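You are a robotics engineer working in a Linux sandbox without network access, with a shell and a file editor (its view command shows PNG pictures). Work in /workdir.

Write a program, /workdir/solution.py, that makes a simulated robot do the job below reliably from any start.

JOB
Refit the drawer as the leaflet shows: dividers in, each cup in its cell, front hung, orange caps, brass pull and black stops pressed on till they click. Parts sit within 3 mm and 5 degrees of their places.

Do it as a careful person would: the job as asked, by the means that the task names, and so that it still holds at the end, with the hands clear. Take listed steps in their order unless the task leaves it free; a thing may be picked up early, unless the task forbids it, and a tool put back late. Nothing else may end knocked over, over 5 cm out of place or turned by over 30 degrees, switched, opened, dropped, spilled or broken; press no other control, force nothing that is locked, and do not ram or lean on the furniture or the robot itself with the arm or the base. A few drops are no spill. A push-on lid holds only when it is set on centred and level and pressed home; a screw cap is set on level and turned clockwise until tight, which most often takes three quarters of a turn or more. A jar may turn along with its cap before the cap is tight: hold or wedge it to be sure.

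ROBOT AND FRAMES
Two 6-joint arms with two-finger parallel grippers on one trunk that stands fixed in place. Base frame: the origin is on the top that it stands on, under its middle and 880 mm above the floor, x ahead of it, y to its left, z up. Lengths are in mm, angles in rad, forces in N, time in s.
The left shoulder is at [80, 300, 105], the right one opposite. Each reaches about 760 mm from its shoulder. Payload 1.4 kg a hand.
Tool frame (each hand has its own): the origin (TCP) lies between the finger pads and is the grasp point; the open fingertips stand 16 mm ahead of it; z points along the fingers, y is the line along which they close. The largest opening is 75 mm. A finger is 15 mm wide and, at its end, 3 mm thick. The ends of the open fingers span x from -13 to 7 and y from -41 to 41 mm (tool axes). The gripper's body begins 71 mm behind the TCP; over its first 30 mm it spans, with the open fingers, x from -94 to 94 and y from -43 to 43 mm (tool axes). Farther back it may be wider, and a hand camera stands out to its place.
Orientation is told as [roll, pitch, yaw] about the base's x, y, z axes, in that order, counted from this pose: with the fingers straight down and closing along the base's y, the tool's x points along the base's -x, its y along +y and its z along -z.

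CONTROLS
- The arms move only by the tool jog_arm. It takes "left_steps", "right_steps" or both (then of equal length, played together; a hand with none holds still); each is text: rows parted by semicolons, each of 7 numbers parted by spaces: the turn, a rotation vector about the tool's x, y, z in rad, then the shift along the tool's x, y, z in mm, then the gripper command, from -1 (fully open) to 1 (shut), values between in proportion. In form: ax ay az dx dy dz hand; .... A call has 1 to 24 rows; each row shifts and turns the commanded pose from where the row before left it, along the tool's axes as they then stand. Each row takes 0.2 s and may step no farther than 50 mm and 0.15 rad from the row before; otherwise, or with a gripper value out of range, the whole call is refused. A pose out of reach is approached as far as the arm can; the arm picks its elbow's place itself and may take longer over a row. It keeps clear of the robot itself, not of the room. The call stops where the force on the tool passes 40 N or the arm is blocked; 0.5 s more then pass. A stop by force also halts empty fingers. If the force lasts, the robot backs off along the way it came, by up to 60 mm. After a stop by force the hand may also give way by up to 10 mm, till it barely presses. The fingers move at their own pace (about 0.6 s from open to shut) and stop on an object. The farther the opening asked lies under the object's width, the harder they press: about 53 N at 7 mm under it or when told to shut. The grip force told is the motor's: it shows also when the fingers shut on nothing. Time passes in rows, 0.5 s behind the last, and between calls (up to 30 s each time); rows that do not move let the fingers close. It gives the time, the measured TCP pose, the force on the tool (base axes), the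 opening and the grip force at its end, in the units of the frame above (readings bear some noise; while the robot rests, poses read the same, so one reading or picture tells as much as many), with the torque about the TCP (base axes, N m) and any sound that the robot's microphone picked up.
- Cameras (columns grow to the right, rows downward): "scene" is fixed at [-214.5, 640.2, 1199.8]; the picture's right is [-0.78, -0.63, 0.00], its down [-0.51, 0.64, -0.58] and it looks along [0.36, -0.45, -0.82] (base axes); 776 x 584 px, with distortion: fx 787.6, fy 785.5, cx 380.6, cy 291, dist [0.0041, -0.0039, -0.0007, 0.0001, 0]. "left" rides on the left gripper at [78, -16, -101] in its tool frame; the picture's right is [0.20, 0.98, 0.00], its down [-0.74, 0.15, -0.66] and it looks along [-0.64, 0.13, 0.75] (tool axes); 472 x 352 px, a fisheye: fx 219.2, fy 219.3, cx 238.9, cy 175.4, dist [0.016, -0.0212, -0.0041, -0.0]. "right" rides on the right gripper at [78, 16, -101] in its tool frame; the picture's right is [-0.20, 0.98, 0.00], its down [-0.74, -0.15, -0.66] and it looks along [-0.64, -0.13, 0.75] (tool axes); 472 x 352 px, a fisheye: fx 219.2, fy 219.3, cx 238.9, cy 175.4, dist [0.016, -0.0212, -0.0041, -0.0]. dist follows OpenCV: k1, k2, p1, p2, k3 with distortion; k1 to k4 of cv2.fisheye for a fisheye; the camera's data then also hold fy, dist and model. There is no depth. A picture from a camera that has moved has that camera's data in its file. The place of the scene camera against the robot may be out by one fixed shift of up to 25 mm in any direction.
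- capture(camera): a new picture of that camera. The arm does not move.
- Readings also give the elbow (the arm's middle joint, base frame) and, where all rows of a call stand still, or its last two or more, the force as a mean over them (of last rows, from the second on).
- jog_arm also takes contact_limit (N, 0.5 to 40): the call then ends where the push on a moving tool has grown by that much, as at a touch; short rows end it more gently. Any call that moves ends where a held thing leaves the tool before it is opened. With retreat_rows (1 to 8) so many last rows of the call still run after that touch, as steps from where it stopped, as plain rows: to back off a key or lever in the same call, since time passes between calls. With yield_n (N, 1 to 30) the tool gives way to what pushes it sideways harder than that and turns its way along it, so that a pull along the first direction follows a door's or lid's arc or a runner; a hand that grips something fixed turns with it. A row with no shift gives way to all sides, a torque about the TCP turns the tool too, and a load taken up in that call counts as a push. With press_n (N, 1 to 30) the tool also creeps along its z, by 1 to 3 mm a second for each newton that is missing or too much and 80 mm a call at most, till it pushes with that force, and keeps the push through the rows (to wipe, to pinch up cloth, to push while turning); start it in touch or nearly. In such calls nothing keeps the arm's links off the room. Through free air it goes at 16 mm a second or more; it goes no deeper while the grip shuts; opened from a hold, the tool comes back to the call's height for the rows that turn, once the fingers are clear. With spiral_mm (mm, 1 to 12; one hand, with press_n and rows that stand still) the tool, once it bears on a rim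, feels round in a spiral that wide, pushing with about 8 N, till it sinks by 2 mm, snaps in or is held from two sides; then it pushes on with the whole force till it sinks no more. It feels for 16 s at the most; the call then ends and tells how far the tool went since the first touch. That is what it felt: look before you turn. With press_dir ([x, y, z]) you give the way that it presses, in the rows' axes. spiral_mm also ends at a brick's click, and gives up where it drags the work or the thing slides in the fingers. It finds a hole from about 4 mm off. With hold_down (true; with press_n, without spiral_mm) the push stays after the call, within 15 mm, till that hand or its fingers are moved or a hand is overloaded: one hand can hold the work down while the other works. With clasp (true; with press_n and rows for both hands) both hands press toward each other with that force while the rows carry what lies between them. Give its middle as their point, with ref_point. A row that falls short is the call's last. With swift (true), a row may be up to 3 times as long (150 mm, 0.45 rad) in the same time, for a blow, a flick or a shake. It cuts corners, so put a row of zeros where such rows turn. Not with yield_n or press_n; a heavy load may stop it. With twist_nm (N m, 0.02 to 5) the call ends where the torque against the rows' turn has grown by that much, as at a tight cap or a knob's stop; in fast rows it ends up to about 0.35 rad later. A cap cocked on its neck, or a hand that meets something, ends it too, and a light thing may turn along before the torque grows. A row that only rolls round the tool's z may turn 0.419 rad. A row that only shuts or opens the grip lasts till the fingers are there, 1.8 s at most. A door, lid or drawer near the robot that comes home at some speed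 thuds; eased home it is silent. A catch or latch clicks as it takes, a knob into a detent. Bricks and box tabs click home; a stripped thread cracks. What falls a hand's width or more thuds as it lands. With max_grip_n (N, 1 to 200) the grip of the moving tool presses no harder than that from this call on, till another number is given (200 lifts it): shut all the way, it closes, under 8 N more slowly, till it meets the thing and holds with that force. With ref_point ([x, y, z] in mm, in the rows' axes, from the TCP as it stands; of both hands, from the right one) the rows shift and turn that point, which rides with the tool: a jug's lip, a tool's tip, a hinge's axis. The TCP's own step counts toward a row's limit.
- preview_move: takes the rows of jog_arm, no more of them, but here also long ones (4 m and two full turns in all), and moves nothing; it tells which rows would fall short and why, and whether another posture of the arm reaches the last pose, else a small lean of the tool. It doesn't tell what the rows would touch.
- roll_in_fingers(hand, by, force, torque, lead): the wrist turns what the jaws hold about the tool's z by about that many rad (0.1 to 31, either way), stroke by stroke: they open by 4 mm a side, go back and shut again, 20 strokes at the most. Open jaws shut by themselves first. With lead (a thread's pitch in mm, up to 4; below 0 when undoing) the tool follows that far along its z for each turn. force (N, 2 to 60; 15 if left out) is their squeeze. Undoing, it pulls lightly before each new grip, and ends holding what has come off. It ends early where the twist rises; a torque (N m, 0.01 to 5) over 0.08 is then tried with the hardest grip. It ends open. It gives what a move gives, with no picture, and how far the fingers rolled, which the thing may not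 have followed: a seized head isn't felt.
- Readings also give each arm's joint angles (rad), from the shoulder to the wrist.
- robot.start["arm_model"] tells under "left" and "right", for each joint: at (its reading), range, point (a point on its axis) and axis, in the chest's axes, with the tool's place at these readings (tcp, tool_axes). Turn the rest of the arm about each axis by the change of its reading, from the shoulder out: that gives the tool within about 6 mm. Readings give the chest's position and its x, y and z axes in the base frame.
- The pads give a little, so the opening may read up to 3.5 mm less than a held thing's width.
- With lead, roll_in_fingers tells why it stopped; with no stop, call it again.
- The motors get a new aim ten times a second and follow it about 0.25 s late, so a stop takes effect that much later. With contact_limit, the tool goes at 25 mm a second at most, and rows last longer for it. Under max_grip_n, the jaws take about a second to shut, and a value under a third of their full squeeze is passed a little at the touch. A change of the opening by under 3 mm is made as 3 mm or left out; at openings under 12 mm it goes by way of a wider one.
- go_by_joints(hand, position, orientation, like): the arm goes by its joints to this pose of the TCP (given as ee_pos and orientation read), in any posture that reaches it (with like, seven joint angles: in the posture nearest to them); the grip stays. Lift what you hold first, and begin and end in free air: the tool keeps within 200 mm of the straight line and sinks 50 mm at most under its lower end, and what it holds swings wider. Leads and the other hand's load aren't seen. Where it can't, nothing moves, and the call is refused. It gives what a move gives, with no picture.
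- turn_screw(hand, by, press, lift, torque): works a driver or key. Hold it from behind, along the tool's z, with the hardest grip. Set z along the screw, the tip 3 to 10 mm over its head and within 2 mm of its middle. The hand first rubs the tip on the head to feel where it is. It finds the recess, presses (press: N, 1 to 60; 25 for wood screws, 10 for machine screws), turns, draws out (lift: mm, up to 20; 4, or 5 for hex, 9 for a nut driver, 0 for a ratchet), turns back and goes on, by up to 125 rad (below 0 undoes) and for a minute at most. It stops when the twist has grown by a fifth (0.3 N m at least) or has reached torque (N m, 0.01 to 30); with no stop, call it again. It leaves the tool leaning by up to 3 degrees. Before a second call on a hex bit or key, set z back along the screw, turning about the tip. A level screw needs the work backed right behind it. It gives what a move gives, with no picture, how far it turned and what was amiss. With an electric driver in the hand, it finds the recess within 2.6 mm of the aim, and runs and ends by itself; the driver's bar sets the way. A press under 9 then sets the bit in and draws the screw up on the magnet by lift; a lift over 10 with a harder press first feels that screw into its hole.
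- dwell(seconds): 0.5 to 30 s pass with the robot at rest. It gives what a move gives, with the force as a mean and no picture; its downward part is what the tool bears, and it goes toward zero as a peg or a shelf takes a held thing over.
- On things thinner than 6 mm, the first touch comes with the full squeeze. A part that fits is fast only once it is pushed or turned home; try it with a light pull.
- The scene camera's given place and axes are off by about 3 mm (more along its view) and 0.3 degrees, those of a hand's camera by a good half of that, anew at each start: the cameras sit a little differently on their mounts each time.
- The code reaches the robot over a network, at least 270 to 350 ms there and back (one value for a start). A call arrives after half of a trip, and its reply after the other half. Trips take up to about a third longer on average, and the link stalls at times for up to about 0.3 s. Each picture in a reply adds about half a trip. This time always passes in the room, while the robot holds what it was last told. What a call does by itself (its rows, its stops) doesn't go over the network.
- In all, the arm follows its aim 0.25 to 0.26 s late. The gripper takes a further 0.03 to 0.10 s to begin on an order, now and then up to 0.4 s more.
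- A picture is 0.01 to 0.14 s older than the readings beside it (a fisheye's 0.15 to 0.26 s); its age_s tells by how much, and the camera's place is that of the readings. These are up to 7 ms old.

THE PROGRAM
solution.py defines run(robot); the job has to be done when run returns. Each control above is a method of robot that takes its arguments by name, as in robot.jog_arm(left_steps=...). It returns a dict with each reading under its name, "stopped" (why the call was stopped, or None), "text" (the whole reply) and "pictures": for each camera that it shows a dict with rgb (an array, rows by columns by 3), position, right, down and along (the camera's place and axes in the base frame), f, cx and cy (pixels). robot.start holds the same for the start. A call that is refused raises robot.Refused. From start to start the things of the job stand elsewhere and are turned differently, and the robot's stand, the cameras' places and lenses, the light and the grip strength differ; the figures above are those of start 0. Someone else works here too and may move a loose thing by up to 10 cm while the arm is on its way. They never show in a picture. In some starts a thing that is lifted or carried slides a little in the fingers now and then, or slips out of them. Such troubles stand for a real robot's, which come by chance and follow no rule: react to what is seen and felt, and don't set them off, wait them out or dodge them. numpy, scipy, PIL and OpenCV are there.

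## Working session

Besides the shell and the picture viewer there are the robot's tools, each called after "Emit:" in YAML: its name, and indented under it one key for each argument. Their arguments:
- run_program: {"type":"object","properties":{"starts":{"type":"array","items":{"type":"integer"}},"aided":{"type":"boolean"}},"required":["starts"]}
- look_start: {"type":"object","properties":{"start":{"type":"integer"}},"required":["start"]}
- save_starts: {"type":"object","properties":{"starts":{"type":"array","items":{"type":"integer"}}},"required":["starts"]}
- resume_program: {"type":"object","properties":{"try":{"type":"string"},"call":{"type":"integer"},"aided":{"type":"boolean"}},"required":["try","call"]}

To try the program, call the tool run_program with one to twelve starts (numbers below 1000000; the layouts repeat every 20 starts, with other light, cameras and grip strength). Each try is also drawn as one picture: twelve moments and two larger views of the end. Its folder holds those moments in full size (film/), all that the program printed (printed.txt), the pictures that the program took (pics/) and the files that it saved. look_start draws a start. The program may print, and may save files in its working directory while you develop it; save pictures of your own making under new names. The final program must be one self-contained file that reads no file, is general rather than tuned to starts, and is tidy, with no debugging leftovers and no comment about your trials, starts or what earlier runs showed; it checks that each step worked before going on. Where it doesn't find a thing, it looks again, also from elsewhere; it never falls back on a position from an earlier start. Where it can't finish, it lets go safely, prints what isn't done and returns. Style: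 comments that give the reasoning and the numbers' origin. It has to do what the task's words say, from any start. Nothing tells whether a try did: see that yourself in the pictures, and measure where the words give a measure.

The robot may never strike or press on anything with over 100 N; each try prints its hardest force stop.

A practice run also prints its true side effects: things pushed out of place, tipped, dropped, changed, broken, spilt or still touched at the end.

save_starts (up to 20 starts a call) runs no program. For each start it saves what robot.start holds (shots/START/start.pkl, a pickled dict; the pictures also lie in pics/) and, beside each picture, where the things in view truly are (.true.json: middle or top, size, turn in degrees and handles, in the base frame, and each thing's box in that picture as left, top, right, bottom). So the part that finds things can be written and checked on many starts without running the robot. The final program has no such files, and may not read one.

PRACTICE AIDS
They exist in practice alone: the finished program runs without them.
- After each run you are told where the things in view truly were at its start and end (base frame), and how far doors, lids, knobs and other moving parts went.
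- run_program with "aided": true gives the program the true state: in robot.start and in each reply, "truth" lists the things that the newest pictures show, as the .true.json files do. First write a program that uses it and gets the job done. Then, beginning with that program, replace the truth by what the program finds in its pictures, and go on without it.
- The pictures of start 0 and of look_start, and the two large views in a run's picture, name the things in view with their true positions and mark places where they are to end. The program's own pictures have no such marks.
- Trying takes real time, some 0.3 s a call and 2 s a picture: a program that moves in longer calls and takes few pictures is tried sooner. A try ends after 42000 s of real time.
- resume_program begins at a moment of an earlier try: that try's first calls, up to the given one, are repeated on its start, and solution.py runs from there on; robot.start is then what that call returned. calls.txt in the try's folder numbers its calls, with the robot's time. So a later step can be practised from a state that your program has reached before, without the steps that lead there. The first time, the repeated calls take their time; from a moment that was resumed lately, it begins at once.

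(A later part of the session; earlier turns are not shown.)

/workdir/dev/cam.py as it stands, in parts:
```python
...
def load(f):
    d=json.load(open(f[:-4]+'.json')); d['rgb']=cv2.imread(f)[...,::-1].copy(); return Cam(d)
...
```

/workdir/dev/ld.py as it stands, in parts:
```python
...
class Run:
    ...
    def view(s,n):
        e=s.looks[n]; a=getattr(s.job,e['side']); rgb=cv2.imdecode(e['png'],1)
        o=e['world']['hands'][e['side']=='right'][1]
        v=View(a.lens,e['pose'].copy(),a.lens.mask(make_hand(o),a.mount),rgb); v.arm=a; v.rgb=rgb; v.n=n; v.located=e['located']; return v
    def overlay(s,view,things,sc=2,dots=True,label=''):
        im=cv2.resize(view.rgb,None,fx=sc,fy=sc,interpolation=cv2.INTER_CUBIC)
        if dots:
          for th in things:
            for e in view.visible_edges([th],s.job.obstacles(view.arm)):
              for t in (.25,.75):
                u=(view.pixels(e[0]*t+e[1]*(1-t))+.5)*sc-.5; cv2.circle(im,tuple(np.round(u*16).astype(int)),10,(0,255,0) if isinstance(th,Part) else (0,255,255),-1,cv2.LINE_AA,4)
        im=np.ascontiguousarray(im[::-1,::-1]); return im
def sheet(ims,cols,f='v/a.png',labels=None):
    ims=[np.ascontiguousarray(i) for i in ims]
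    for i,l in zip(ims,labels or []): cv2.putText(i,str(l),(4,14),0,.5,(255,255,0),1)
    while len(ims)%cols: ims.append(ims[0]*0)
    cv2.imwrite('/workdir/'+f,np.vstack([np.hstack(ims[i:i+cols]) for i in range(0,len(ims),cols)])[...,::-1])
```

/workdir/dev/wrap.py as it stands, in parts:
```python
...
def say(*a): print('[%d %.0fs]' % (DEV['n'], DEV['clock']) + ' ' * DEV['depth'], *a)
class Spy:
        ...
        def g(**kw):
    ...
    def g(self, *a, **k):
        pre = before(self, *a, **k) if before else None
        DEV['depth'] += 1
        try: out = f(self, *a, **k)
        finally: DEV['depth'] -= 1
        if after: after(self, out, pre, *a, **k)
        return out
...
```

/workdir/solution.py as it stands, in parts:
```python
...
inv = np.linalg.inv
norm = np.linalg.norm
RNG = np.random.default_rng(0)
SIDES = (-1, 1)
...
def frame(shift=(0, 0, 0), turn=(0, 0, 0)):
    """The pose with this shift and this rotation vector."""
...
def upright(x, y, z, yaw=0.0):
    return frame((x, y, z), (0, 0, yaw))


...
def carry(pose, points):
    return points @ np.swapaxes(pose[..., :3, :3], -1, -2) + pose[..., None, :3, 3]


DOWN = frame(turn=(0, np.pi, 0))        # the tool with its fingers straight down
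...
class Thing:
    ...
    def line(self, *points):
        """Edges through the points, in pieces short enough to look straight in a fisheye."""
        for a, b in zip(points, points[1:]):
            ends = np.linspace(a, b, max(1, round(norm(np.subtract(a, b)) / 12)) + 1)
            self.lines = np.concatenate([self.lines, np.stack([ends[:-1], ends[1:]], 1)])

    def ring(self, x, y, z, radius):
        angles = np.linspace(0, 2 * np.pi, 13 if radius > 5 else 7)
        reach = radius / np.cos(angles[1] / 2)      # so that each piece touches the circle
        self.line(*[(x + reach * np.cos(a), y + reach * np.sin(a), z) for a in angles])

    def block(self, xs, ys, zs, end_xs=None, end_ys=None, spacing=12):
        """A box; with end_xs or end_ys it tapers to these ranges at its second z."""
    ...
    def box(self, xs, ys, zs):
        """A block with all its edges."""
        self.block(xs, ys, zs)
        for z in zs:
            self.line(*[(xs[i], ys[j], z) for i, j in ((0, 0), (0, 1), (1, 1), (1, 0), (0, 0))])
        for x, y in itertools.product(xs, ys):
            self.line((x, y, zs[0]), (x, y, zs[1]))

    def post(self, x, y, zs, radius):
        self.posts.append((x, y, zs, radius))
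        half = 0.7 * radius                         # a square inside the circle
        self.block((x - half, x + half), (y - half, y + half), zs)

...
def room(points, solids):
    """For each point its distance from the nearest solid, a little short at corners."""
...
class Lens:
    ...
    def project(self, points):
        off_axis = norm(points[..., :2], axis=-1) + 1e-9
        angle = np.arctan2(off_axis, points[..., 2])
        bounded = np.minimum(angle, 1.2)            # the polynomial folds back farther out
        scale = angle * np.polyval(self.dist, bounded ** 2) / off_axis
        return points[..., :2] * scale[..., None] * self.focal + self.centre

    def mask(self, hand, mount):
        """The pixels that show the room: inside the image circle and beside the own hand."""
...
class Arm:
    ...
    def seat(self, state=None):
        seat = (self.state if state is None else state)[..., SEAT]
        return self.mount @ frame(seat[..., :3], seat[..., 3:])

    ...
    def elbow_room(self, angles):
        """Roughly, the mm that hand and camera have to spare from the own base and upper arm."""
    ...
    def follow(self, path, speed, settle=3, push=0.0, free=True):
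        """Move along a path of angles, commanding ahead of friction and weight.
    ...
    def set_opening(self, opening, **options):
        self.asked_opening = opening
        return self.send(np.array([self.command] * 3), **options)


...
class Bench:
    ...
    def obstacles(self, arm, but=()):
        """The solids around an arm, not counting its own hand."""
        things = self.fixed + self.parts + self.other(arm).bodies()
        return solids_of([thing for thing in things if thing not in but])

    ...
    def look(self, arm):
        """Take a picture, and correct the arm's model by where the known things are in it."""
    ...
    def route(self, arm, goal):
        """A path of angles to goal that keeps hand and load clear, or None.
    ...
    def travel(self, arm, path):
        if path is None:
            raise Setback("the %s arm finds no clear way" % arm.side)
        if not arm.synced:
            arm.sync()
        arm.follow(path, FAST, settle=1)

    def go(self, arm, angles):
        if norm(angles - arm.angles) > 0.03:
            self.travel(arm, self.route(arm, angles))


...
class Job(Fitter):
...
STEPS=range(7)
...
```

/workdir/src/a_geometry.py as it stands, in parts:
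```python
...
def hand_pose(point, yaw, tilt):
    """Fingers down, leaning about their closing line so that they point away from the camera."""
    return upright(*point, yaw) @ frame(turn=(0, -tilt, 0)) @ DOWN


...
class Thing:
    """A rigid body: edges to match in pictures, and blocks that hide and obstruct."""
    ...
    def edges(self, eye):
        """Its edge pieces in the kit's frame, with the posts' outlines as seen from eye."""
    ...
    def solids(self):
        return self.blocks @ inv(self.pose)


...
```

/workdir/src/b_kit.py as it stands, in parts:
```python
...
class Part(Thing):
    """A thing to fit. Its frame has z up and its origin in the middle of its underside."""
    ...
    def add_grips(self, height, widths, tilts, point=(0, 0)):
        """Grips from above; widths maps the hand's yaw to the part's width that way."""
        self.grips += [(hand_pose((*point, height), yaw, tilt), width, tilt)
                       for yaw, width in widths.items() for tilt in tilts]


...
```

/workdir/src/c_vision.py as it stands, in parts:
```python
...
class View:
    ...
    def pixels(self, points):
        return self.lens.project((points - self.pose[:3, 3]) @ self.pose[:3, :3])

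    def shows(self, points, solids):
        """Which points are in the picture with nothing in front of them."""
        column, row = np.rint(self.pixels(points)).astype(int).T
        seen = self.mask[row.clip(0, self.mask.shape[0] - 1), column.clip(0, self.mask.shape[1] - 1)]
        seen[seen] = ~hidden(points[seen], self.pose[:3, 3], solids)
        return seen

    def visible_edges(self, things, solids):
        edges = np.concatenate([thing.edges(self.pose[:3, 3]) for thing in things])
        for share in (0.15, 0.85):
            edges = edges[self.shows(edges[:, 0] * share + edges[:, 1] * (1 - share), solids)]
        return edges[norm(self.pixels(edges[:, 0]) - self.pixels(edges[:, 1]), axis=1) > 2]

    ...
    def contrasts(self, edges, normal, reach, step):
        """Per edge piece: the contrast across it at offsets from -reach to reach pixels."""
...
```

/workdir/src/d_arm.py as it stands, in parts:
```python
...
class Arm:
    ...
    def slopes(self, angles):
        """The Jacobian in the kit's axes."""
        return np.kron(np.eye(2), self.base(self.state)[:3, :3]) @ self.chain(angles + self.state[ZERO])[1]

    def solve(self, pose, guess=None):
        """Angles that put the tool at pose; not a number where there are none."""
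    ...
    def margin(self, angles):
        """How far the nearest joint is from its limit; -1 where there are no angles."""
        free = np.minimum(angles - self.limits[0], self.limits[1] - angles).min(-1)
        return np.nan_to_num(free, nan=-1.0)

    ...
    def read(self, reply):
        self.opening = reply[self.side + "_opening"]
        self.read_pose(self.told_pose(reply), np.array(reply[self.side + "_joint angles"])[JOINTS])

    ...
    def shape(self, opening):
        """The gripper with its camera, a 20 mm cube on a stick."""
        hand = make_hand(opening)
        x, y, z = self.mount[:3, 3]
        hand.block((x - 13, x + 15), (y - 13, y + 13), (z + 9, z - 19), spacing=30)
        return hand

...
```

View /workdir/shots/0/pics/000_scene.png

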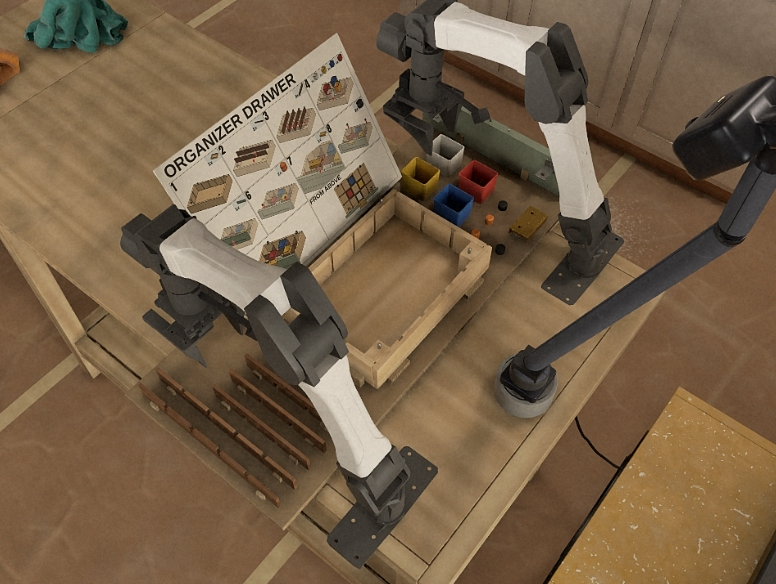

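```bash
cd /workdir && cat > dev/t.py <<'E'
exec(open('/workdir/dev/ld.py').read())
r=Run('014_start3'); print([(n,e['side']) for n,e in r.looks.items()][:10])
ns=list(r.looks)[4:8]
sheet([r.overlay(r.view(n),[],dots=False) for n in ns],2,labels=ns)
a=r.job.left; st=pickle.loads(r.states[5])
for a,d in zip((r.job.left,r.job.right),st['arms']): a.__dict__.update(d)
for a,P in ((r.job.left,(250,-213,30)),(r.job.left,(193,-213,28)),(r.job.left,(250,-306,28)),(r.job.right,(405,120,105)),(r.job.right,(210,126,105)),(r.job.left,(405,120,105)),(r.job.left,(210,126,105))):
    b=np.arctan2(P[1]-a.points[0,1],P[0]-a.points[0,0])
    print(a.side,P,[ (t,np.round(a.margin(a.solve(np.array([hand_pose((P[0]-297,P[1],z),b,t) for z in (P[2],135)]))),2)) for t in (0,.15,.3,.45,.6)])
print(a.limits)
E
python3 dev/t.py
```

```text
[(4, 'left'), (7, 'left'), (10, 'left'), (14, 'left'), (18, 'right'), (21, 'right'), (24, 'right'), (27, 'right'), (35, 'left'), (43, 'left')]
left (250, -213, 30) [(0, array([-1., -1.])), (0.15, array([-1., -1.])), (0.3, array([-1., -1.])), (0.45, array([ 0.64, -1.  ])), (0.6, array([0.99, 0.54]))]
left (193, -213, 28) [(0, array([-1., -1.])), (0.15, array([-1., -1.])), (0.3, array([ 0.31, -1.  ])), (0.45, array([ 0.73, -1.  ])), (0.6, array([1.05, 0.62]))]
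left (250, -306, 28) [(0, array([-1., -1.])), (0.15, array([-1., -1.])), (0.3, array([-1., -1.])), (0.45, array([-1., -1.])), (0.6, array([-1., -1.]))]
right (405, 120, 105) [(0, array([-1., -1.])), (0.15, array([-1., -1.])), (0.3, array([-1., -1.])), (0.45, array([-1., -1.])), (0.6, array([0.72, 0.57]))]
right (210, 126, 105) [(0, array([-1., -1.])), (0.15, array([ 0.08, -1.  ])), (0.3, array([0.41, 0.26])), (0.45, array([0.67, 0.54])), (0.6, array([0.92, 0.8 ]))]
left (405, 120, 105) [(0, array([ 0.08, -0.07])), (0.15, array([0.32, 0.19])), (0.3, array([0.54, 0.42])), (0.45, array([0.76, 0.64])), (0.6, array([0.98, 0.86]))]
left (210, 126, 105) [(0, array([0.31, 0.19])), (0.15, array([0.44, 0.32])), (0.3, array([0.56, 0.45])), (0.45, array([0.69, 0.58])), (0.6, array([0.68, 0.71]))]
[[-2.58 -1.54  0.03 -1.54  0.03 -2.06]
 [ 3.02  2.06  3.05  1.54  3.11  2.06]]
```

View /workdir/v/a.png

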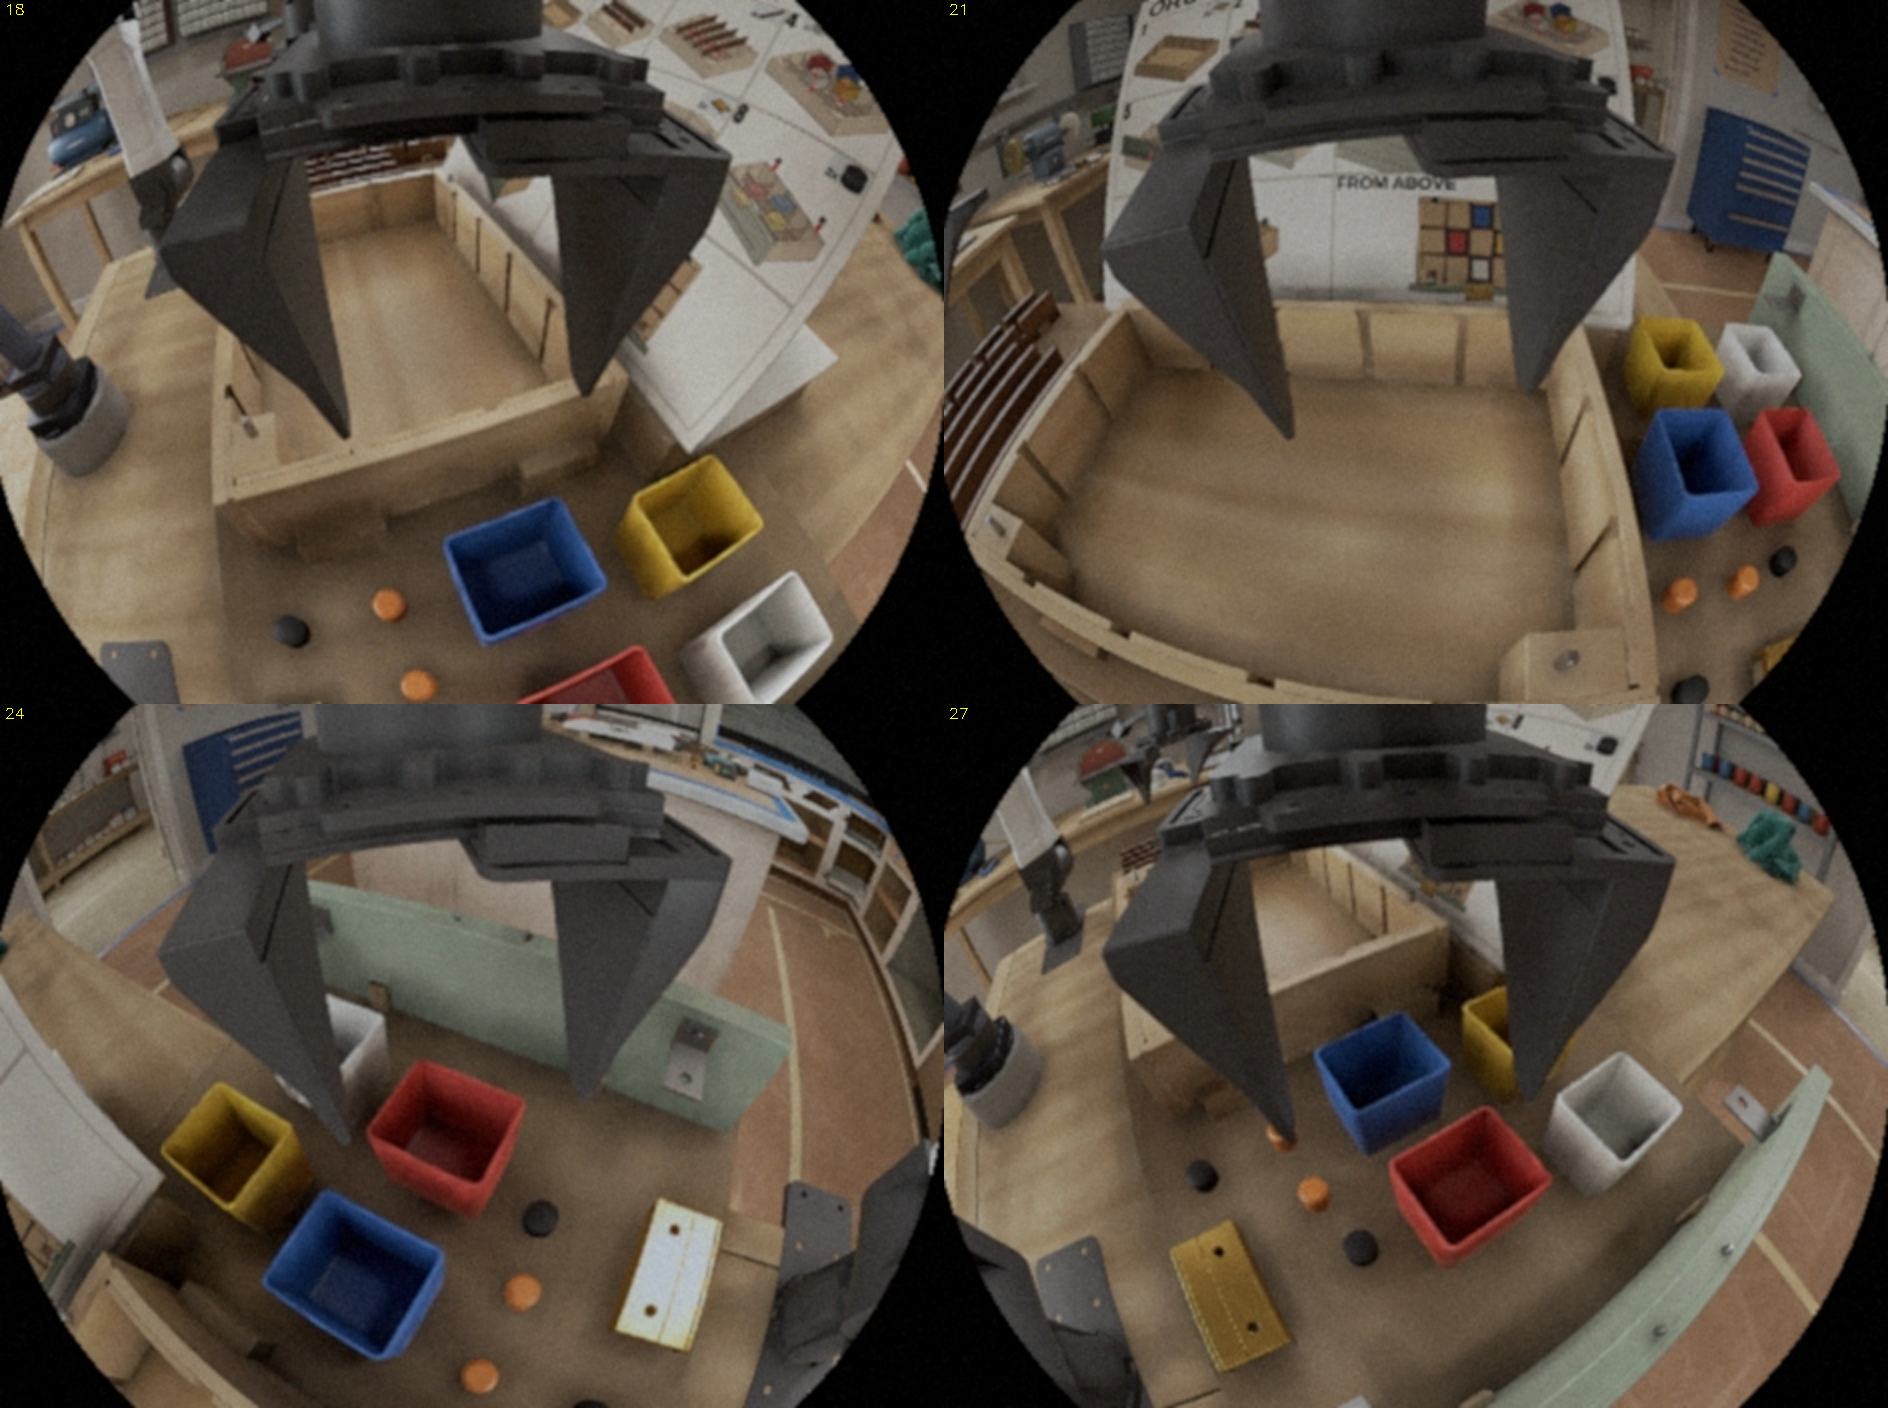

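```bash
cd /workdir && cat >> src/b_kit.py <<'E'


def make_cup(colour):
    """Thin-walled, 60 x 52 x 52 mm, with rounded corners and a foot that tapers."""
    part = Part(colour + " cup", (60, 52, 52))
    part.block((-30, 30), (-26, 26), (8, 50))
    part.block((-30, 30), (-26, 26), (8, 0), (-28, 28), (-24, 24))
    for x, y, z in ((30, 26, 52), (27.5, 23.5, 52), (28, 24, 0)):
        for s in SIDES:
            part.line((3 - x, s * y, z), (x - 3, s * y, z))
            part.line((s * x, 3 - y, z), (s * x, y - 3, z))
    for i, j in itertools.product(SIDES, SIDES):
        part.posts.append((27 * i, 23 * j, (10, 50), 3))
    part.squeeze = 14
    part.add_grips(55, {0: 52, np.pi: 52, np.pi / 2: 60, -np.pi / 2: 60}, np.radians([0, 8, 16, 24]))
    return part


def make_plug(name, diameter, height):
    """A cap or stop: round, with a hole from below."""
    part = Part(name, (diameter, diameter, height))
    part.post(0, 0, (1, height - 1), diameter / 2)
    for z in (0, height):
        part.ring(0, 0, z, diameter / 2)
    return part


def make_panel():
    part = Part("front", (18, 360, 85))
    part.box((-9, 9), (-180, 180), (0, 85))
    for s in SIDES:
        part.box((9, 44), (115 * s, 137 * s), (56.6, 59.6))
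        part.box((9, 12), (115 * s, 137 * s), (59.6, 77))
        part.ring(34, 126 * s, 59.6, 3.4)
        part.post(0, 22 * s, (85, 92), 2)
    return part


def make_pull():
    part = Part("pull", (41, 72, 16))
    part.box((-20.5, 20.5), (-36, 36), (10, 13))
    for s in SIDES:
        part.ring(7, 22 * s, 13, 2.5)
    return part
E
cat > mk.py <<'E'
# mk.py final | mk.py dev STEPS [resume_run step] [-v] [-xFILE]
import sys,glob,pickle,zlib,base64
a=[x for x in sys.argv[1:] if not x.startswith('-')]
src=''.join(open(f).read() for f in sorted(glob.glob('src/*.py')))
if a[0]=='dev':
    res=''
    if len(a)>2:
        st=pickle.load(open(glob.glob('runs/%s*/log.pkl'%a[2])[0],'rb'))['states'][int(a[3])]; print('resume at call',pickle.loads(st)['n']); res=base64.b64encode(zlib.compress(st)).decode()
    src+=open('dev/wrap.py').read()+'\nSTEPS=%s\nVERBOSE=%s\nRESUME=%r\n'%(a[1],'-v' in sys.argv,res)
    for x in sys.argv:
        if x.startswith('-x'): src+=open(x[2:]).read()
compile(src,'s','exec'); open('solution.py','w').write(src)
E
cat > dev/exp8.py <<'E'

def extra_parts(job):
    ps=[]
    for c,(x,y) in dict(red=(315,-309),blue=(315,-227),yellow=(407,-244),white=(407,-326)).items():
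        p=make_cup(c); p.pose=upright(x-297,y,16); ps.append(p)
    for n,d,h,x,y in (('cap',16,16,250,-213),('cap',16,16,250,-259),('stop',18,14,250,-306),('stop',18,14,193,-213)):
        p=make_plug(n,d,h); p.pose=upright(x-297,y,16); ps.append(p)
    p=make_panel(); p.pose=upright(340-297,-410.5,16,np.pi/2); ps.append(p)
    p=make_pull(); p.pose=upright(183-297,-292,22); ps.append(p)
    job.parts+=ps
def close_view(job,arm,P,az,el,dist=110):
    P=np.array(P,float)-(297,0,0); count=12000
    tools=(frame(turn=RNG.uniform(-np.pi,np.pi,(count,1))*(0,0,1))@frame(turn=RNG.uniform(-0.9,0.9,(count,1))*(0,1,0))@frame(turn=RNG.uniform(-0.4,0.4,(count,1))*(1,0,0))@DOWN)
    a=np.radians(az+RNG.normal(size=count)*15); e=np.radians(el+RNG.normal(size=count)*12); d=dist*np.exp(RNG.uniform(0,.8,count))
    eye=P+d[:,None]*np.stack([np.cos(a)*np.cos(e),np.sin(a)*np.cos(e),np.sin(e)],1)
    tools[:,:3,3]=eye-(tools@arm.seat())[:,:3,3]
    cams=tools@arm.seat(); px=arm.lens.project(carry(inv(cams),P[None])[:,0]); m=cv2.erode(arm.mask.astype(np.uint8),np.ones((41,41),np.uint8),borderValue=0)
    c,r=np.rint(px).astype(int).T; ok=(m[r.clip(0,351),c.clip(0,471)]>0)
    cost=((np.degrees(a)-az)/20)**2+((np.degrees(e)-el)/10)**2+(np.log(d/dist)/.25)**2
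    tools,cost=tools[ok],cost[ok]; ang=arm.solve(tools); ok=arm.margin(ang)>.1; tools,cost,ang=tools[ok],cost[ok],ang[ok]
    ok=(arm.elbow_room(ang)>10)&(room(carry(tools,arm.hand.skin),job.obstacles(arm)).min(1)>16); cost,ang=cost[ok],ang[ok]
    for i in np.argsort(cost)[:6]:
        path=job.route(arm,ang[i])
        if path is not None:
            job.travel(arm,path); arm.follow([ang[i]],10); v=job.look(arm); w=v.pose[:3,3]-P
            say('VIEW',P+(297,0,0),'az %.0f el %.0f d %.0f'%(np.degrees(np.arctan2(w[1],w[0])),np.degrees(np.arcsin(w[2]/norm(w))),norm(w)),v.located); return
    say('NO VIEW',P,az,el)
def explore(job):
    R,L=job.right,job.left; R.set_opening(0); L.set_opening(0); job.go(L,L.home)
    for P,az,el in (((183,-292,30),90,20),((183,-292,30),60,40),((183,-292,30),130,25),((183,-292,30),160,45),((183,-292,30),0,30),((183,-292,30),-60,35),((183,-292,30),180,80),
                    ((250,-259,24),150,25),((250,-259,24),120,70),((214,-380,75),90,30),((214,-380,75),160,40),((214,-380,75),120,75),((340,-410,103),100,30),((245,-405,30),110,35),((435,-405,30),30,45),((300,-420,30),-120,40),
                    ((405,-120,92),180,25),((405,-120,92),-110,30),((210,-126,92),-90,20),((210,-126,92),180,25),((180,-110,30),-170,35)):
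        close_view(job,R,P,az,el)
    job.go(R,R.home)
    for P,az,el in (((183,-292,30),110,20),((405,120,92),180,25),((405,120,92),110,30),((180,110,30),170,35),((315,223,45),-90,35),((420,408,45),90,35)):
        close_view(job,L,P,az,el)
def steps(job):
    extra_parts(job)
    yield job.survey
    yield lambda: explore(job)
Job.steps=steps
E
python3 mk.py dev 'range(2)' -xdev/exp8.py
```

```text
(no output)
```

Emit:
run_program:
  starts: [0]

```text
start 0: the program ran to its end; ended at 338 s after 155 calls; force stops 0; side effects: none; picture: runs/015_start0/film.png
truly, at the start (base frame, mm): long divider middle [330.0, 408.0, 34.0], turned 0.0 degrees; long divider middle [330.0, 371.0, 34.0], turned 0.0 degrees; short divider middle [285.0, 334.0, 34.0], turned 0.0 degrees; short divider middle [285.0, 297.0, 34.0], turned 0.0 degrees; short divider middle [285.0, 260.0, 34.0], turned 0.0 degrees; short divider middle [285.0, 223.0, 34.0], turned 0.0 degrees; sage drawer front panel middle [340.0, -393.0, 62.0], turned 0.0 degrees; red insert cup middle [315.0, -309.0, 42.0], turned -90.0 degrees; blue insert cup middle [315.0, -227.0, 42.0], turned -90.0 degrees; yellow insert cup middle [407.0, -244.0, 42.0], turned -90.0 degrees; white insert cup middle [407.0, -326.0, 42.0], turned -90.0 degrees; brass edge pull middle [183.0, -292.0, 30.0], turned -90.0 degrees; locking cap middle [250.0, -213.0, 24.0], turned -90.0 degrees; rubber stop middle [250.0, -306.0, 23.0], turned -90.0 degrees; locking cap middle [250.0, -259.0, 24.0], turned -90.0 degrees; rubber stop middle [193.0, -213.0, 23.0], turned -90.0 degrees
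truly, at the end (base frame, mm): long divider middle [330.0, 408.0, 34.0], turned 0.0 degrees; long divider middle [330.0, 371.0, 34.0], turned 0.0 degrees; short divider middle [285.0, 334.0, 34.0], turned 0.0 degrees; short divider middle [285.0, 297.0, 34.0], turned 0.0 degrees; short divider middle [285.0, 260.0, 34.0], turned 0.0 degrees; short divider middle [285.0, 223.0, 34.0], turned 0.0 degrees; sage drawer front panel middle [340.0, -393.0, 62.0], turned 0.0 degrees; red insert cup middle [315.0, -309.0, 42.0], turned -90.0 degrees; blue insert cup middle [315.0, -227.0, 42.0], turned -90.0 degrees; yellow insert cup middle [407.0, -244.0, 42.0], turned -90.0 degrees; white insert cup middle [407.0, -326.0, 42.0], turned -90.0 degrees; brass edge pull middle [183.0, -292.0, 30.0], turned -90.0 degrees; locking cap middle [250.0, -213.0, 24.0], turned -90.0 degrees; rubber stop middle [250.0, -306.0, 23.0], turned -90.0 degrees; locking cap middle [250.0, -259.0, 24.0], turned -90.0 degrees; rubber stop middle [193.0, -213.0, 23.0], turned -90.0 degrees
w_move> None left hand would fall short: row 18, 19, 20, 21, 22 (row 18: the arm would meet the other arm; short by 5.0 mm and 0.0 rad; no clear posture reaches the last pose from here)
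[127 277s] route l to [ 107.5 -320.7   51. ] [  19.8  -40.2 -124.5] NONE
[128 277s]    <preview_move> None left hand would fall short: row 14, 15, 16, 17, 18, 19, 20, 21, 22 (row 14: the arm would meet the other arm; short by 15.0 mm and 0.017 rad; no clear posture reaches the last pose from here; it does with the tool turned by [-0.209, -0.157, -0.052] rad about the base axes)
[128 277s] route l to [ 234.9 -291.5   61.7] [ 17.5 -43.  -67.8] NONE
[129 277s]    <preview_move> None left hand would fall short: row 21, 22 (row 21: the arm would meet the other arm; short by 41.0 mm and 0.105 rad; no clear posture reaches the last pose from here)
[129 277s] route l to [  81.4 -301.9   58.2] [  13.5  -48.6 -134.2] NONE
[130 277s]    <preview_move> None left hand would fall short: row 19, 20, 21, 22 (row 19: the arm would meet the other arm; short by 26.0 mm and 0.052 rad; no clear posture reaches the last pose from here)
[130 277s] route l to [ 108.5 -307.7   43.6] [  17.6  -33.2 -125.7] NONE
[131 277s]    <preview_move> None left hand would fall short: row 20, 21, 22 (row 20: the arm would meet the other arm; short by 27.0 mm and 0.035 rad; no clear posture reaches the last pose from here)
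[131 277s] route l to [ 110.5 -308.    46.3] [  12.6  -42.2 -118.5] NONE
[131 277s] NO VIEW [-114. -292.   30.] 110 20
[132 277s] route l to [403.4 198.  128.3] [ 13.9 -42.4  21.5] ok
[135 289s] look l [0.57] 1 innov [-1.3   0.94 -0.4   1.18  6.09  0.36]
[135 289s] VIEW [405. 120.  92.] az -178 el 27 d 116 True
[136 289s] route l to [324.4  98.7 117.2] [   6.1  -35.9 -124.8] ok
[140 302s] look l [0.52] 1 innov [-0.79  0.05 -0.3  -4.16  2.64 -0.1 ]
[140 302s] VIEW [405. 120.  92.] az 109 el 32 d 116 True
[141 302s] route l to [151.9  21.7  60.1] [ 16.5 -33.9 -73.1] ok
[145 313s] look l [0.49] 1 innov [ 0.29 -1.89  0.13 -2.93 -7.72  4.87]
[145 313s] VIEW [180. 110.  30.] az 175 el 32 d 125 True
[146 313s] route l to [336.  248.6  90. ] [-17.1 -43.2  85.6] ok
[150 326s] look l [0.54] 1 innov [ 0.22 -0.71  0.65 -5.7   3.44 -2.49]
[150 326s] VIEW [315. 223.  45.] az -93 el 34 d 124 True
[151 326s] route l to [506.8 416.4  90.3] [ 21.6 -38.6 -70.7] ok
[155 337s] look l [0.49] 1 innov [ 0.1   2.17 -0.59 -3.74  2.58  1.32]
[155 337s] VIEW [420. 408.  45.] az 90 el 31 d 121 True
[155 337s] END real 274
```

```bash
cd /workdir && grep VIEW runs/015_start0/printed.txt | cut -c1-90; cat >> dev/ld.py <<'E'
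def crop(r,n,P,half=45,size=400,things=(),gain=1.3):
    """virtual pinhole view toward P (base frame), up = z"""
    v=r.view(n); P=np.array(P,float)-(297,0,0); eye=v.pose[:3,3]; w=(P-eye)/norm(P-eye); up=np.array([0,0,1.]) if abs(w[2])<.95 else np.array([1.,0,0])
    rt=np.cross(w,up); rt/=norm(rt); dn=np.cross(w,rt); g=(np.arange(size)-size/2+.5)/size*2*half
    pts=P+g[None,:,None]*rt+g[:,None,None]*dn; px=v.pixels(pts).astype(np.float32)
    im=cv2.remap(v.rgb,px,None,cv2.INTER_CUBIC); im=(255*np.clip(im/255.*gain,0,1)**.8).astype(np.uint8)
    def to(Q):
        d=Q-eye; d=d/(d@w)[...,None]*norm(P-eye); return (np.stack([d@rt,d@dn],-1)/half/2*size+size/2-.5)
    for th in things:
        for e in v.visible_edges([th],th.solids()):
            for t in (.15,.5,.85): cv2.circle(im,tuple(np.round(to(e[0]*t+e[1]*(1-t))*16).astype(int)),12,(0,255,255),-1,cv2.LINE_AA,4)
    return im
def view_list(r):
    import re
    return [(int(m[1]),np.array(m[2].split(),float)+(0 if 1 else 0),m[3]) for m in re.finditer(r'\[(\d+) \d+s\] VIEW \[(.*?)\] (.*)',open(r.dir+'/printed.txt').read())]
E
cat > dev/t.py <<'E'
exec(open('/workdir/dev/ld.py').read())
r=Run('015'); V=view_list(r)[:9]
sheet([crop(r,n,P,50 if P[0]<200 else 25,420) for n,P,t in V],3,labels=['%d %s'%(n,t) for n,P,t in V])
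E
python3 dev/t.py
```

```text
[36 73s] VIEW [ 183. -292.   30.] az 93 el 34 d 121 True
[40 79s] VIEW [ 183. -292.   30.] az 59 el 36 d 117 True
[44 87s] VIEW [ 183. -292.   30.] az 126 el 31 d 119 True
[48 94s] VIEW [ 183. -292.   30.] az 134 el 46 d 134 True
[52 104s] VIEW [ 183. -292.   30.] az 6 el 52 d 227 True
[57 118s] VIEW [ 183. -292.   30.] az -66 el 48 d 119 True
[61 126s] VIEW [ 183. -292.   30.] az 177 el 80 d 132 True
[66 137s] VIEW [ 250. -259.   24.] az 159 el 28 d 112 True
[70 146s] VIEW [ 250. -259.   24.] az 117 el 70 d 128 True
[74 155s] VIEW [ 214. -380.   75.] az 87 el 35 d 116 False
[79 167s] VIEW [ 214. -380.   75.] az 159 el 41 d 110 True
[83 176s] VIEW [ 214. -380.   75.] az 117 el 77 d 117 True
[87 185s] VIEW [ 340. -410.  103.] az 105 el 31 d 118 False
[91 195s] VIEW [ 245. -405.   30.] az 120 el 31 d 124 True
[96 206s] VIEW [ 435. -405.   30.] az 28 el 44 d 122 False
[100 215s] VIEW [ 300. -420.   30.] az -124 el 43 d 116 True
[105 229s] VIEW [ 405. -120.   92.] az -178 el 28 d 112 True
[109 238s] VIEW [ 405. -120.   92.] az -111 el 28 d 114 True
[113 244s] VIEW [ 210. -126.   92.] az -91 el 19 d 111 True
[118 258s] VIEW [ 210. -126.   92.] az -178 el 26 d 111 True
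[123 271s] VIEW [ 180. -110.   30.] az -167 el 38 d 121 True
[131 277s] NO VIEW [-114. -292.   30.] 110 20
[135 289s] VIEW [405. 120.  92.] az -178 el 27 d 116 True
[140 302s] VIEW [405. 120.  92.] az 109 el 32 d 116 True
[145 313s] VIEW [180. 110.  30.] az 175 el 32 d 125 True
[150 326s] VIEW [315. 223.  45.] az -93 el 34 d 124 True
[155 337s] VIEW [420. 408.  45.] az 90 el 31 d 121 True
```

View /workdir/v/a.png

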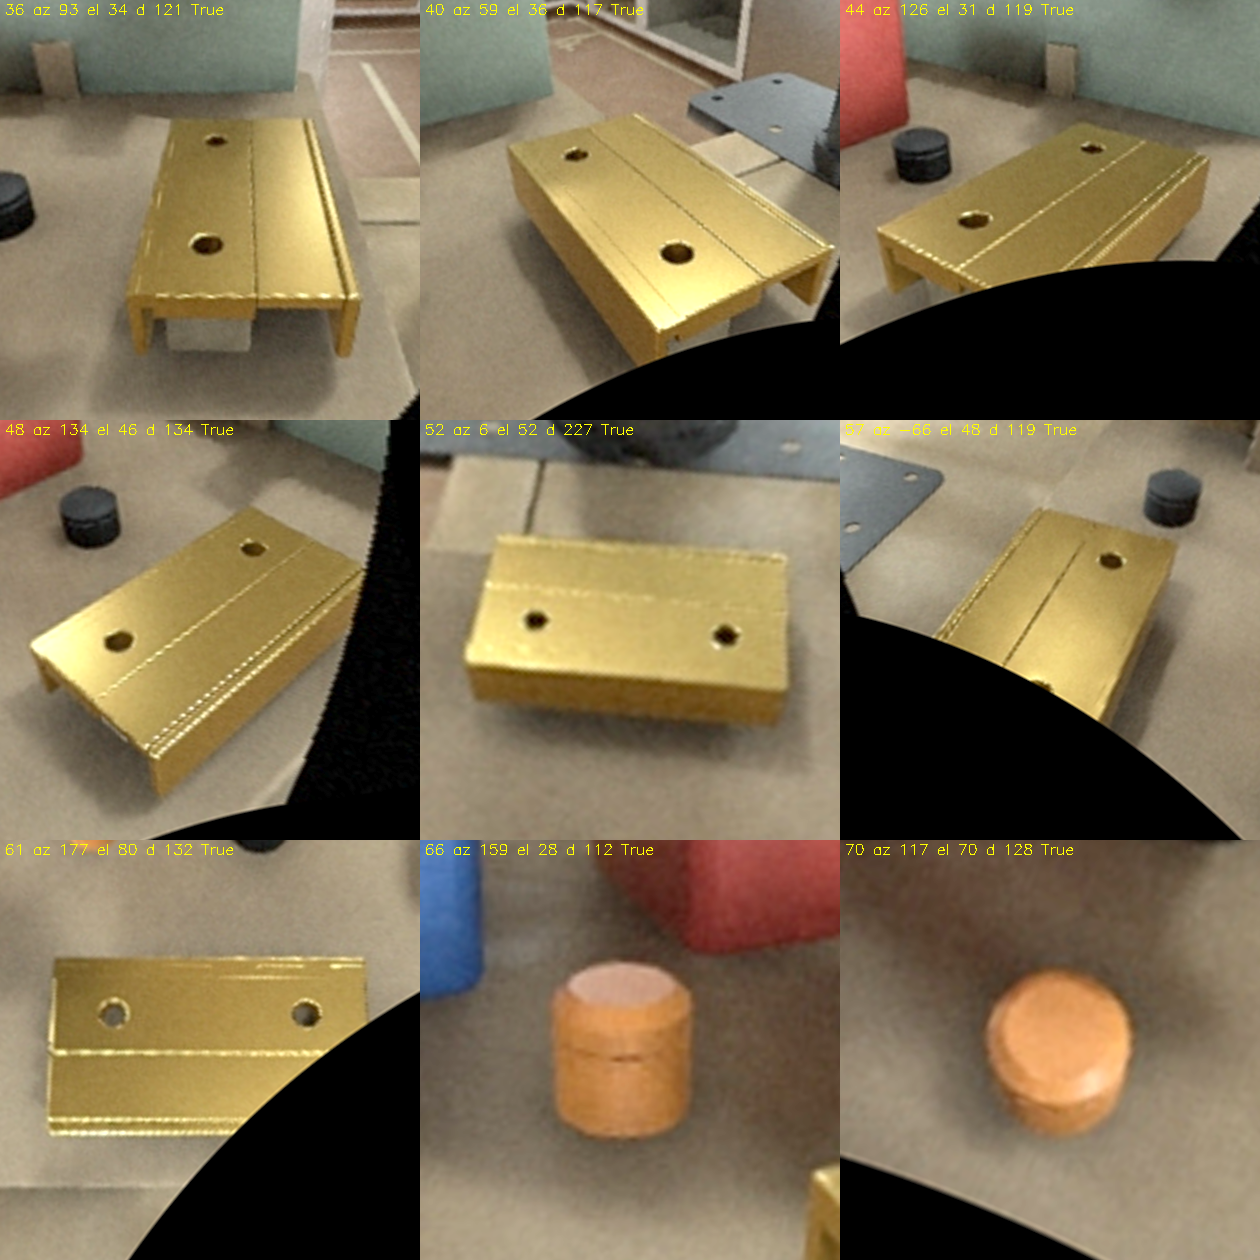

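```bash
cd /workdir && cat > dev/t.py <<'E'
exec(open('/workdir/dev/ld.py').read())
r=Run('015'); V=view_list(r)[9:]
H={87:40,91:40,96:50,100:110,123:50,145:50,150:25,155:25}
sheet([crop(r,n,P,H.get(n,30 if n<90 else 20),320) for n,P,t in V],5,labels=['%d %s'%(n,t) for n,P,t in V])
E
python3 dev/t.py
```

```text
(no output)
```

View /workdir/v/a.png

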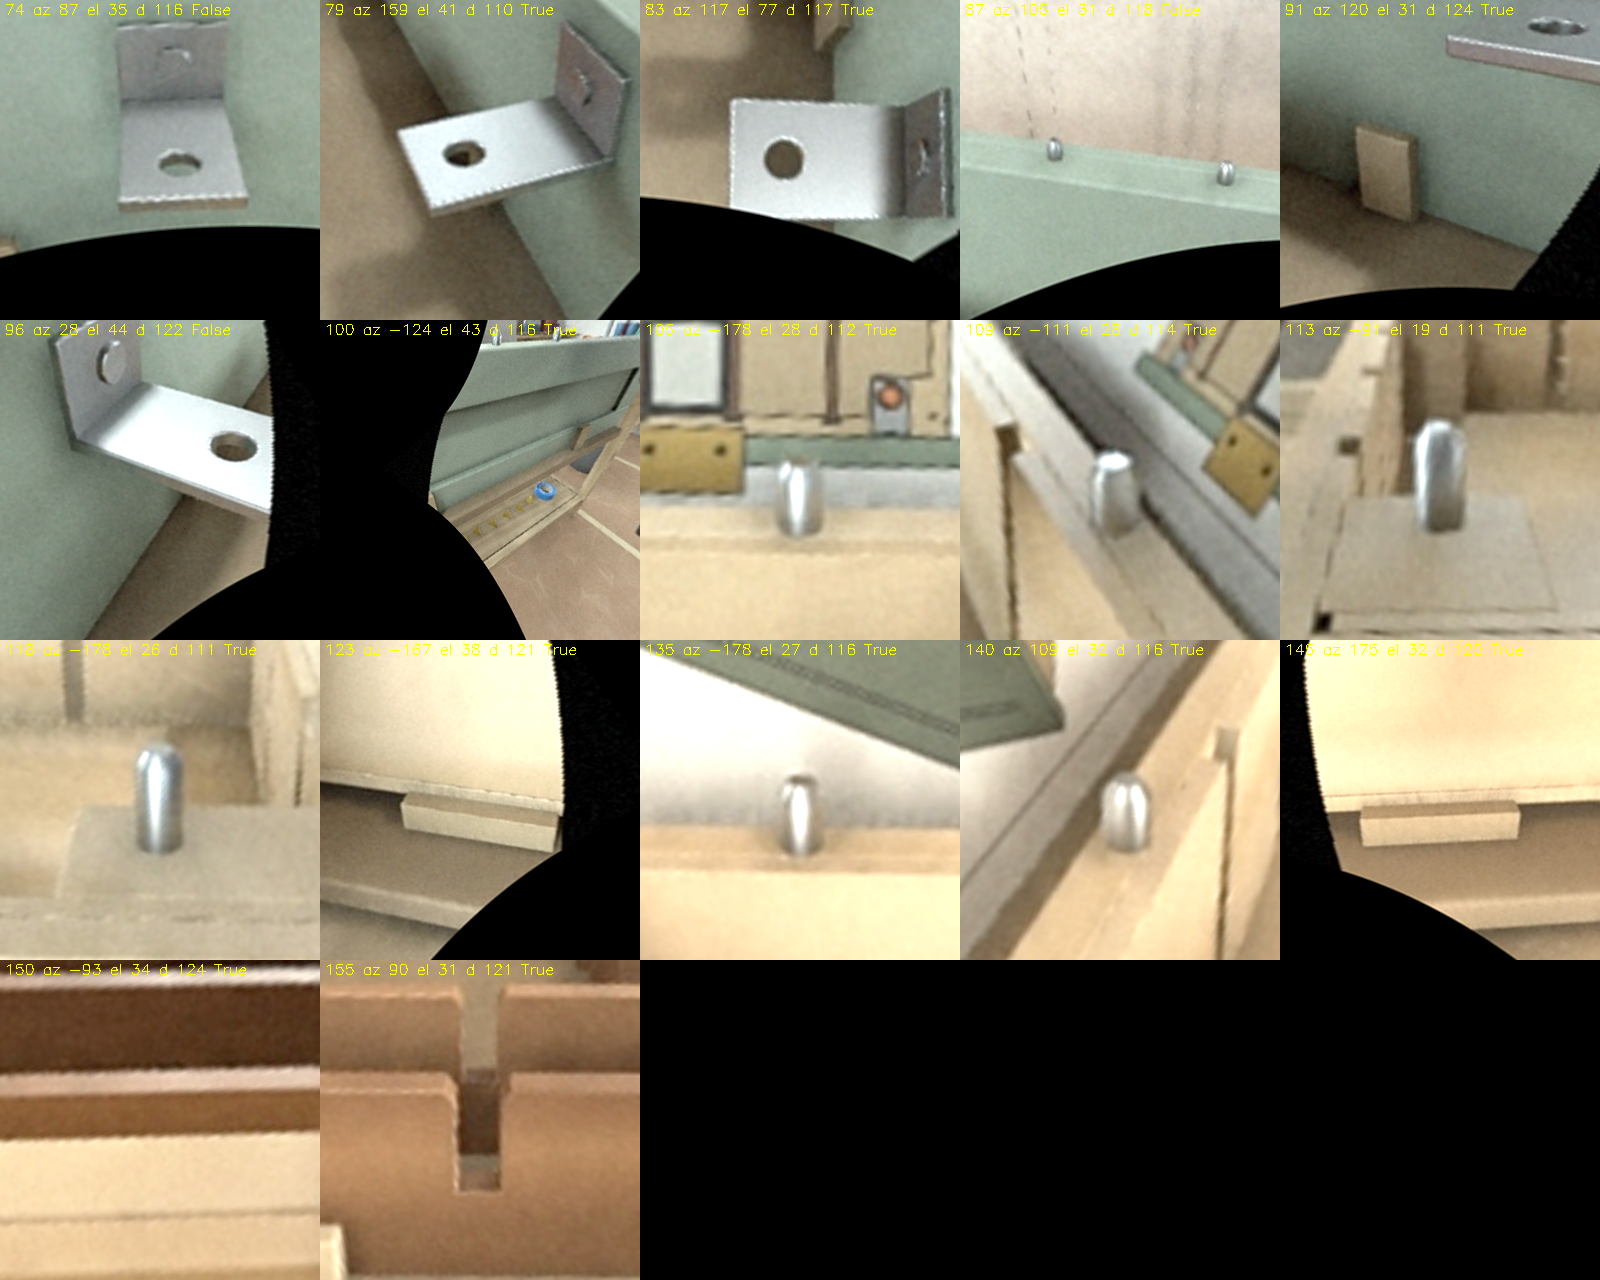

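```bash
cd /workdir && cat > dev/pfit.py <<'E'
# parametric fit of a model to located views
from scipy.optimize import minimize
def pfit(r,ns,make,p0,free_pose=True,widths=(2,1,.6),sig=1.0):
    views=[r.view(n) for n in ns]; p=np.array(p0,float); p0=p.copy()
    for w in widths:
        for it in range(2):
            th=make(p); J=[];C=[];W=[]
            for v in views:
                eye=v.pose[:3,3]; E=th.edges(eye); sol=th.solids()
                ok=v.shows(E[:,0]*.85+E[:,1]*.15,sol)&v.shows(E[:,0]*.15+E[:,1]*.85,sol)&(norm(v.pixels(E[:,0])-v.pixels(E[:,1]),axis=1)>2)
                if not ok.any(): continue
                _,nrm,wt=v.slopes(E[ok],E[0,0]); base=v.pixels(E[ok].mean(1)); j=[]
                for i in range(len(p)):
                    q=p.copy(); q[i]+=1e-3; E2=make(q).edges(eye); j.append(((v.pixels(E2[ok].mean(1))-base)*nrm).sum(1)/1e-3)
                J.append(np.array(j).T); C.append(v.contrasts(E[ok],nrm,6,.5)); W.append(wt)
            J,C,W=map(np.concatenate,(J,C,W)); b,h,a=C[:,:-2],C[:,1:-1],C[:,2:]; peak=(h>b)&(h>=a)&(h>.03)
            place=(np.arange(1,C.shape[1]-1)+np.where(peak,.5*(b-a)/np.minimum(b-2*h+a,-1e-9),0))*.5-6
            odds=np.where(peak,h/(h+.12),0)*np.exp(-.5*(place/w)**2); k=odds.argmax(1); rows=np.arange(len(J)); t=W*odds[rows,k]**2/(odds.sum(1)+1e-9)
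            H=J.T@(J*t[:,None])/.25+np.eye(len(p))/sig**2/4; p=p+np.linalg.solve(H,J.T@(t*place[rows,k])/.25-(p-p0)/sig**2/4)
    return p,np.sqrt(np.diag(inv(H))),t.sum()/W.sum()
E
cat > dev/t.py <<'E'
exec(open('/workdir/dev/ld.py').read()); exec(open('/workdir/dev/pfit.py').read())
r=Run('015')
def pull(p):
    x0,x1,w,top,zf,zb,zt,zp,tf,tb,hx,hy,hr,xs=p
    t=Thing('p'); t.block((x0,x1),(-w,w),(zt,top)); t.block((x0,x0+tf),(-w,w),(zf,top)); t.block((x1-tb,x1),(-w,w),(zb,top)); t.block((xs,x1),(-w,w),(zp,top))
    prof=[(x0,top),(x0,zf),(x0+tf,zf),(x0+tf,zt),(xs,zt),(xs,zp),(x1-tb,zp),(x1-tb,zb),(x1,zb),(x1,top),(x0,top)]
    for s in SIDES:
        t.line(*[(x,s*w,z) for x,z in prof]); t.ring(hx,s*hy,top,hr)
    for x,z in ((x0,top),(x0,zf),(x1,top),(x1,zb)): t.line((x,-w,z),(x,w,z))
    t.pose=upright(-297,-292,0); return t
p0=[163,203.5,36,36,23,23,33,31,3,3,190,22,2.5,181]
ns=[36,40,44,48,52,57,61]
p,s,f=pfit(r,ns,pull,p0); print(p,s,f,sep='\n')
sheet([crop(r,n,(183,-292,30),45,450,[pull(p)]) for n in (36,40,44,48,57,61)],3)
for ns,x,y,top in (([105,109],405,-120,95),([135,140],405,120,95),([113,118],210,-126,99)):
    def stud(p):
        t=Thing('s'); t.post(p[0],p[1],(87,top-3),p[2]); t.ring(p[0],p[1],p[3],p[4]); t.pose=upright(-297,0,0); return t
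    print(pfit(r,ns,stud,[x,y,2.9,top,1.8]))
def cap(p):
    t=Thing('s'); t.post(p[0],p[1],(17,28),p[2]); t.ring(p[0],p[1],p[3],p[4]);t.ring(p[0],p[1],16,p[2]); t.pose=upright(-297,0,0); return t
print(pfit(r,[66,70],cap,[250,-259,8,32,6.2]))
E
python3 dev/t.py
```

```text
[162.89 203.43  35.91  36.7   22.39  27.15  32.63  31.3    1.07   4.3  190.    22.14   2.69 181.2 ]
[0.07 0.08 0.09 0.07 0.48 0.31 0.43 0.3  0.31 0.31 0.14 0.14 0.1  0.82]
0.3781575902001059
(array([ 404.58, -119.86,    2.94,   94.88,    1.87]), array([0.27, 0.27, 0.2 , 0.26, 0.29]), np.float64(0.5888203930301551))
(array([404.64, 119.69,   2.71,  94.9 ,   1.68]), array([0.26, 0.3 , 0.2 , 0.27, 0.32]), np.float64(0.6331497445010945))
(array([ 210.06, -125.92,    3.01,   98.86,    2.01]), array([0.2 , 0.22, 0.16, 0.19, 0.35]), np.float64(0.6319993227047345))
(array([ 249.91, -258.56,    7.24,   32.62,    6.41]), array([0.22, 0.15, 0.2 , 0.19, 0.13]), np.float64(0.43212521275153176))
```

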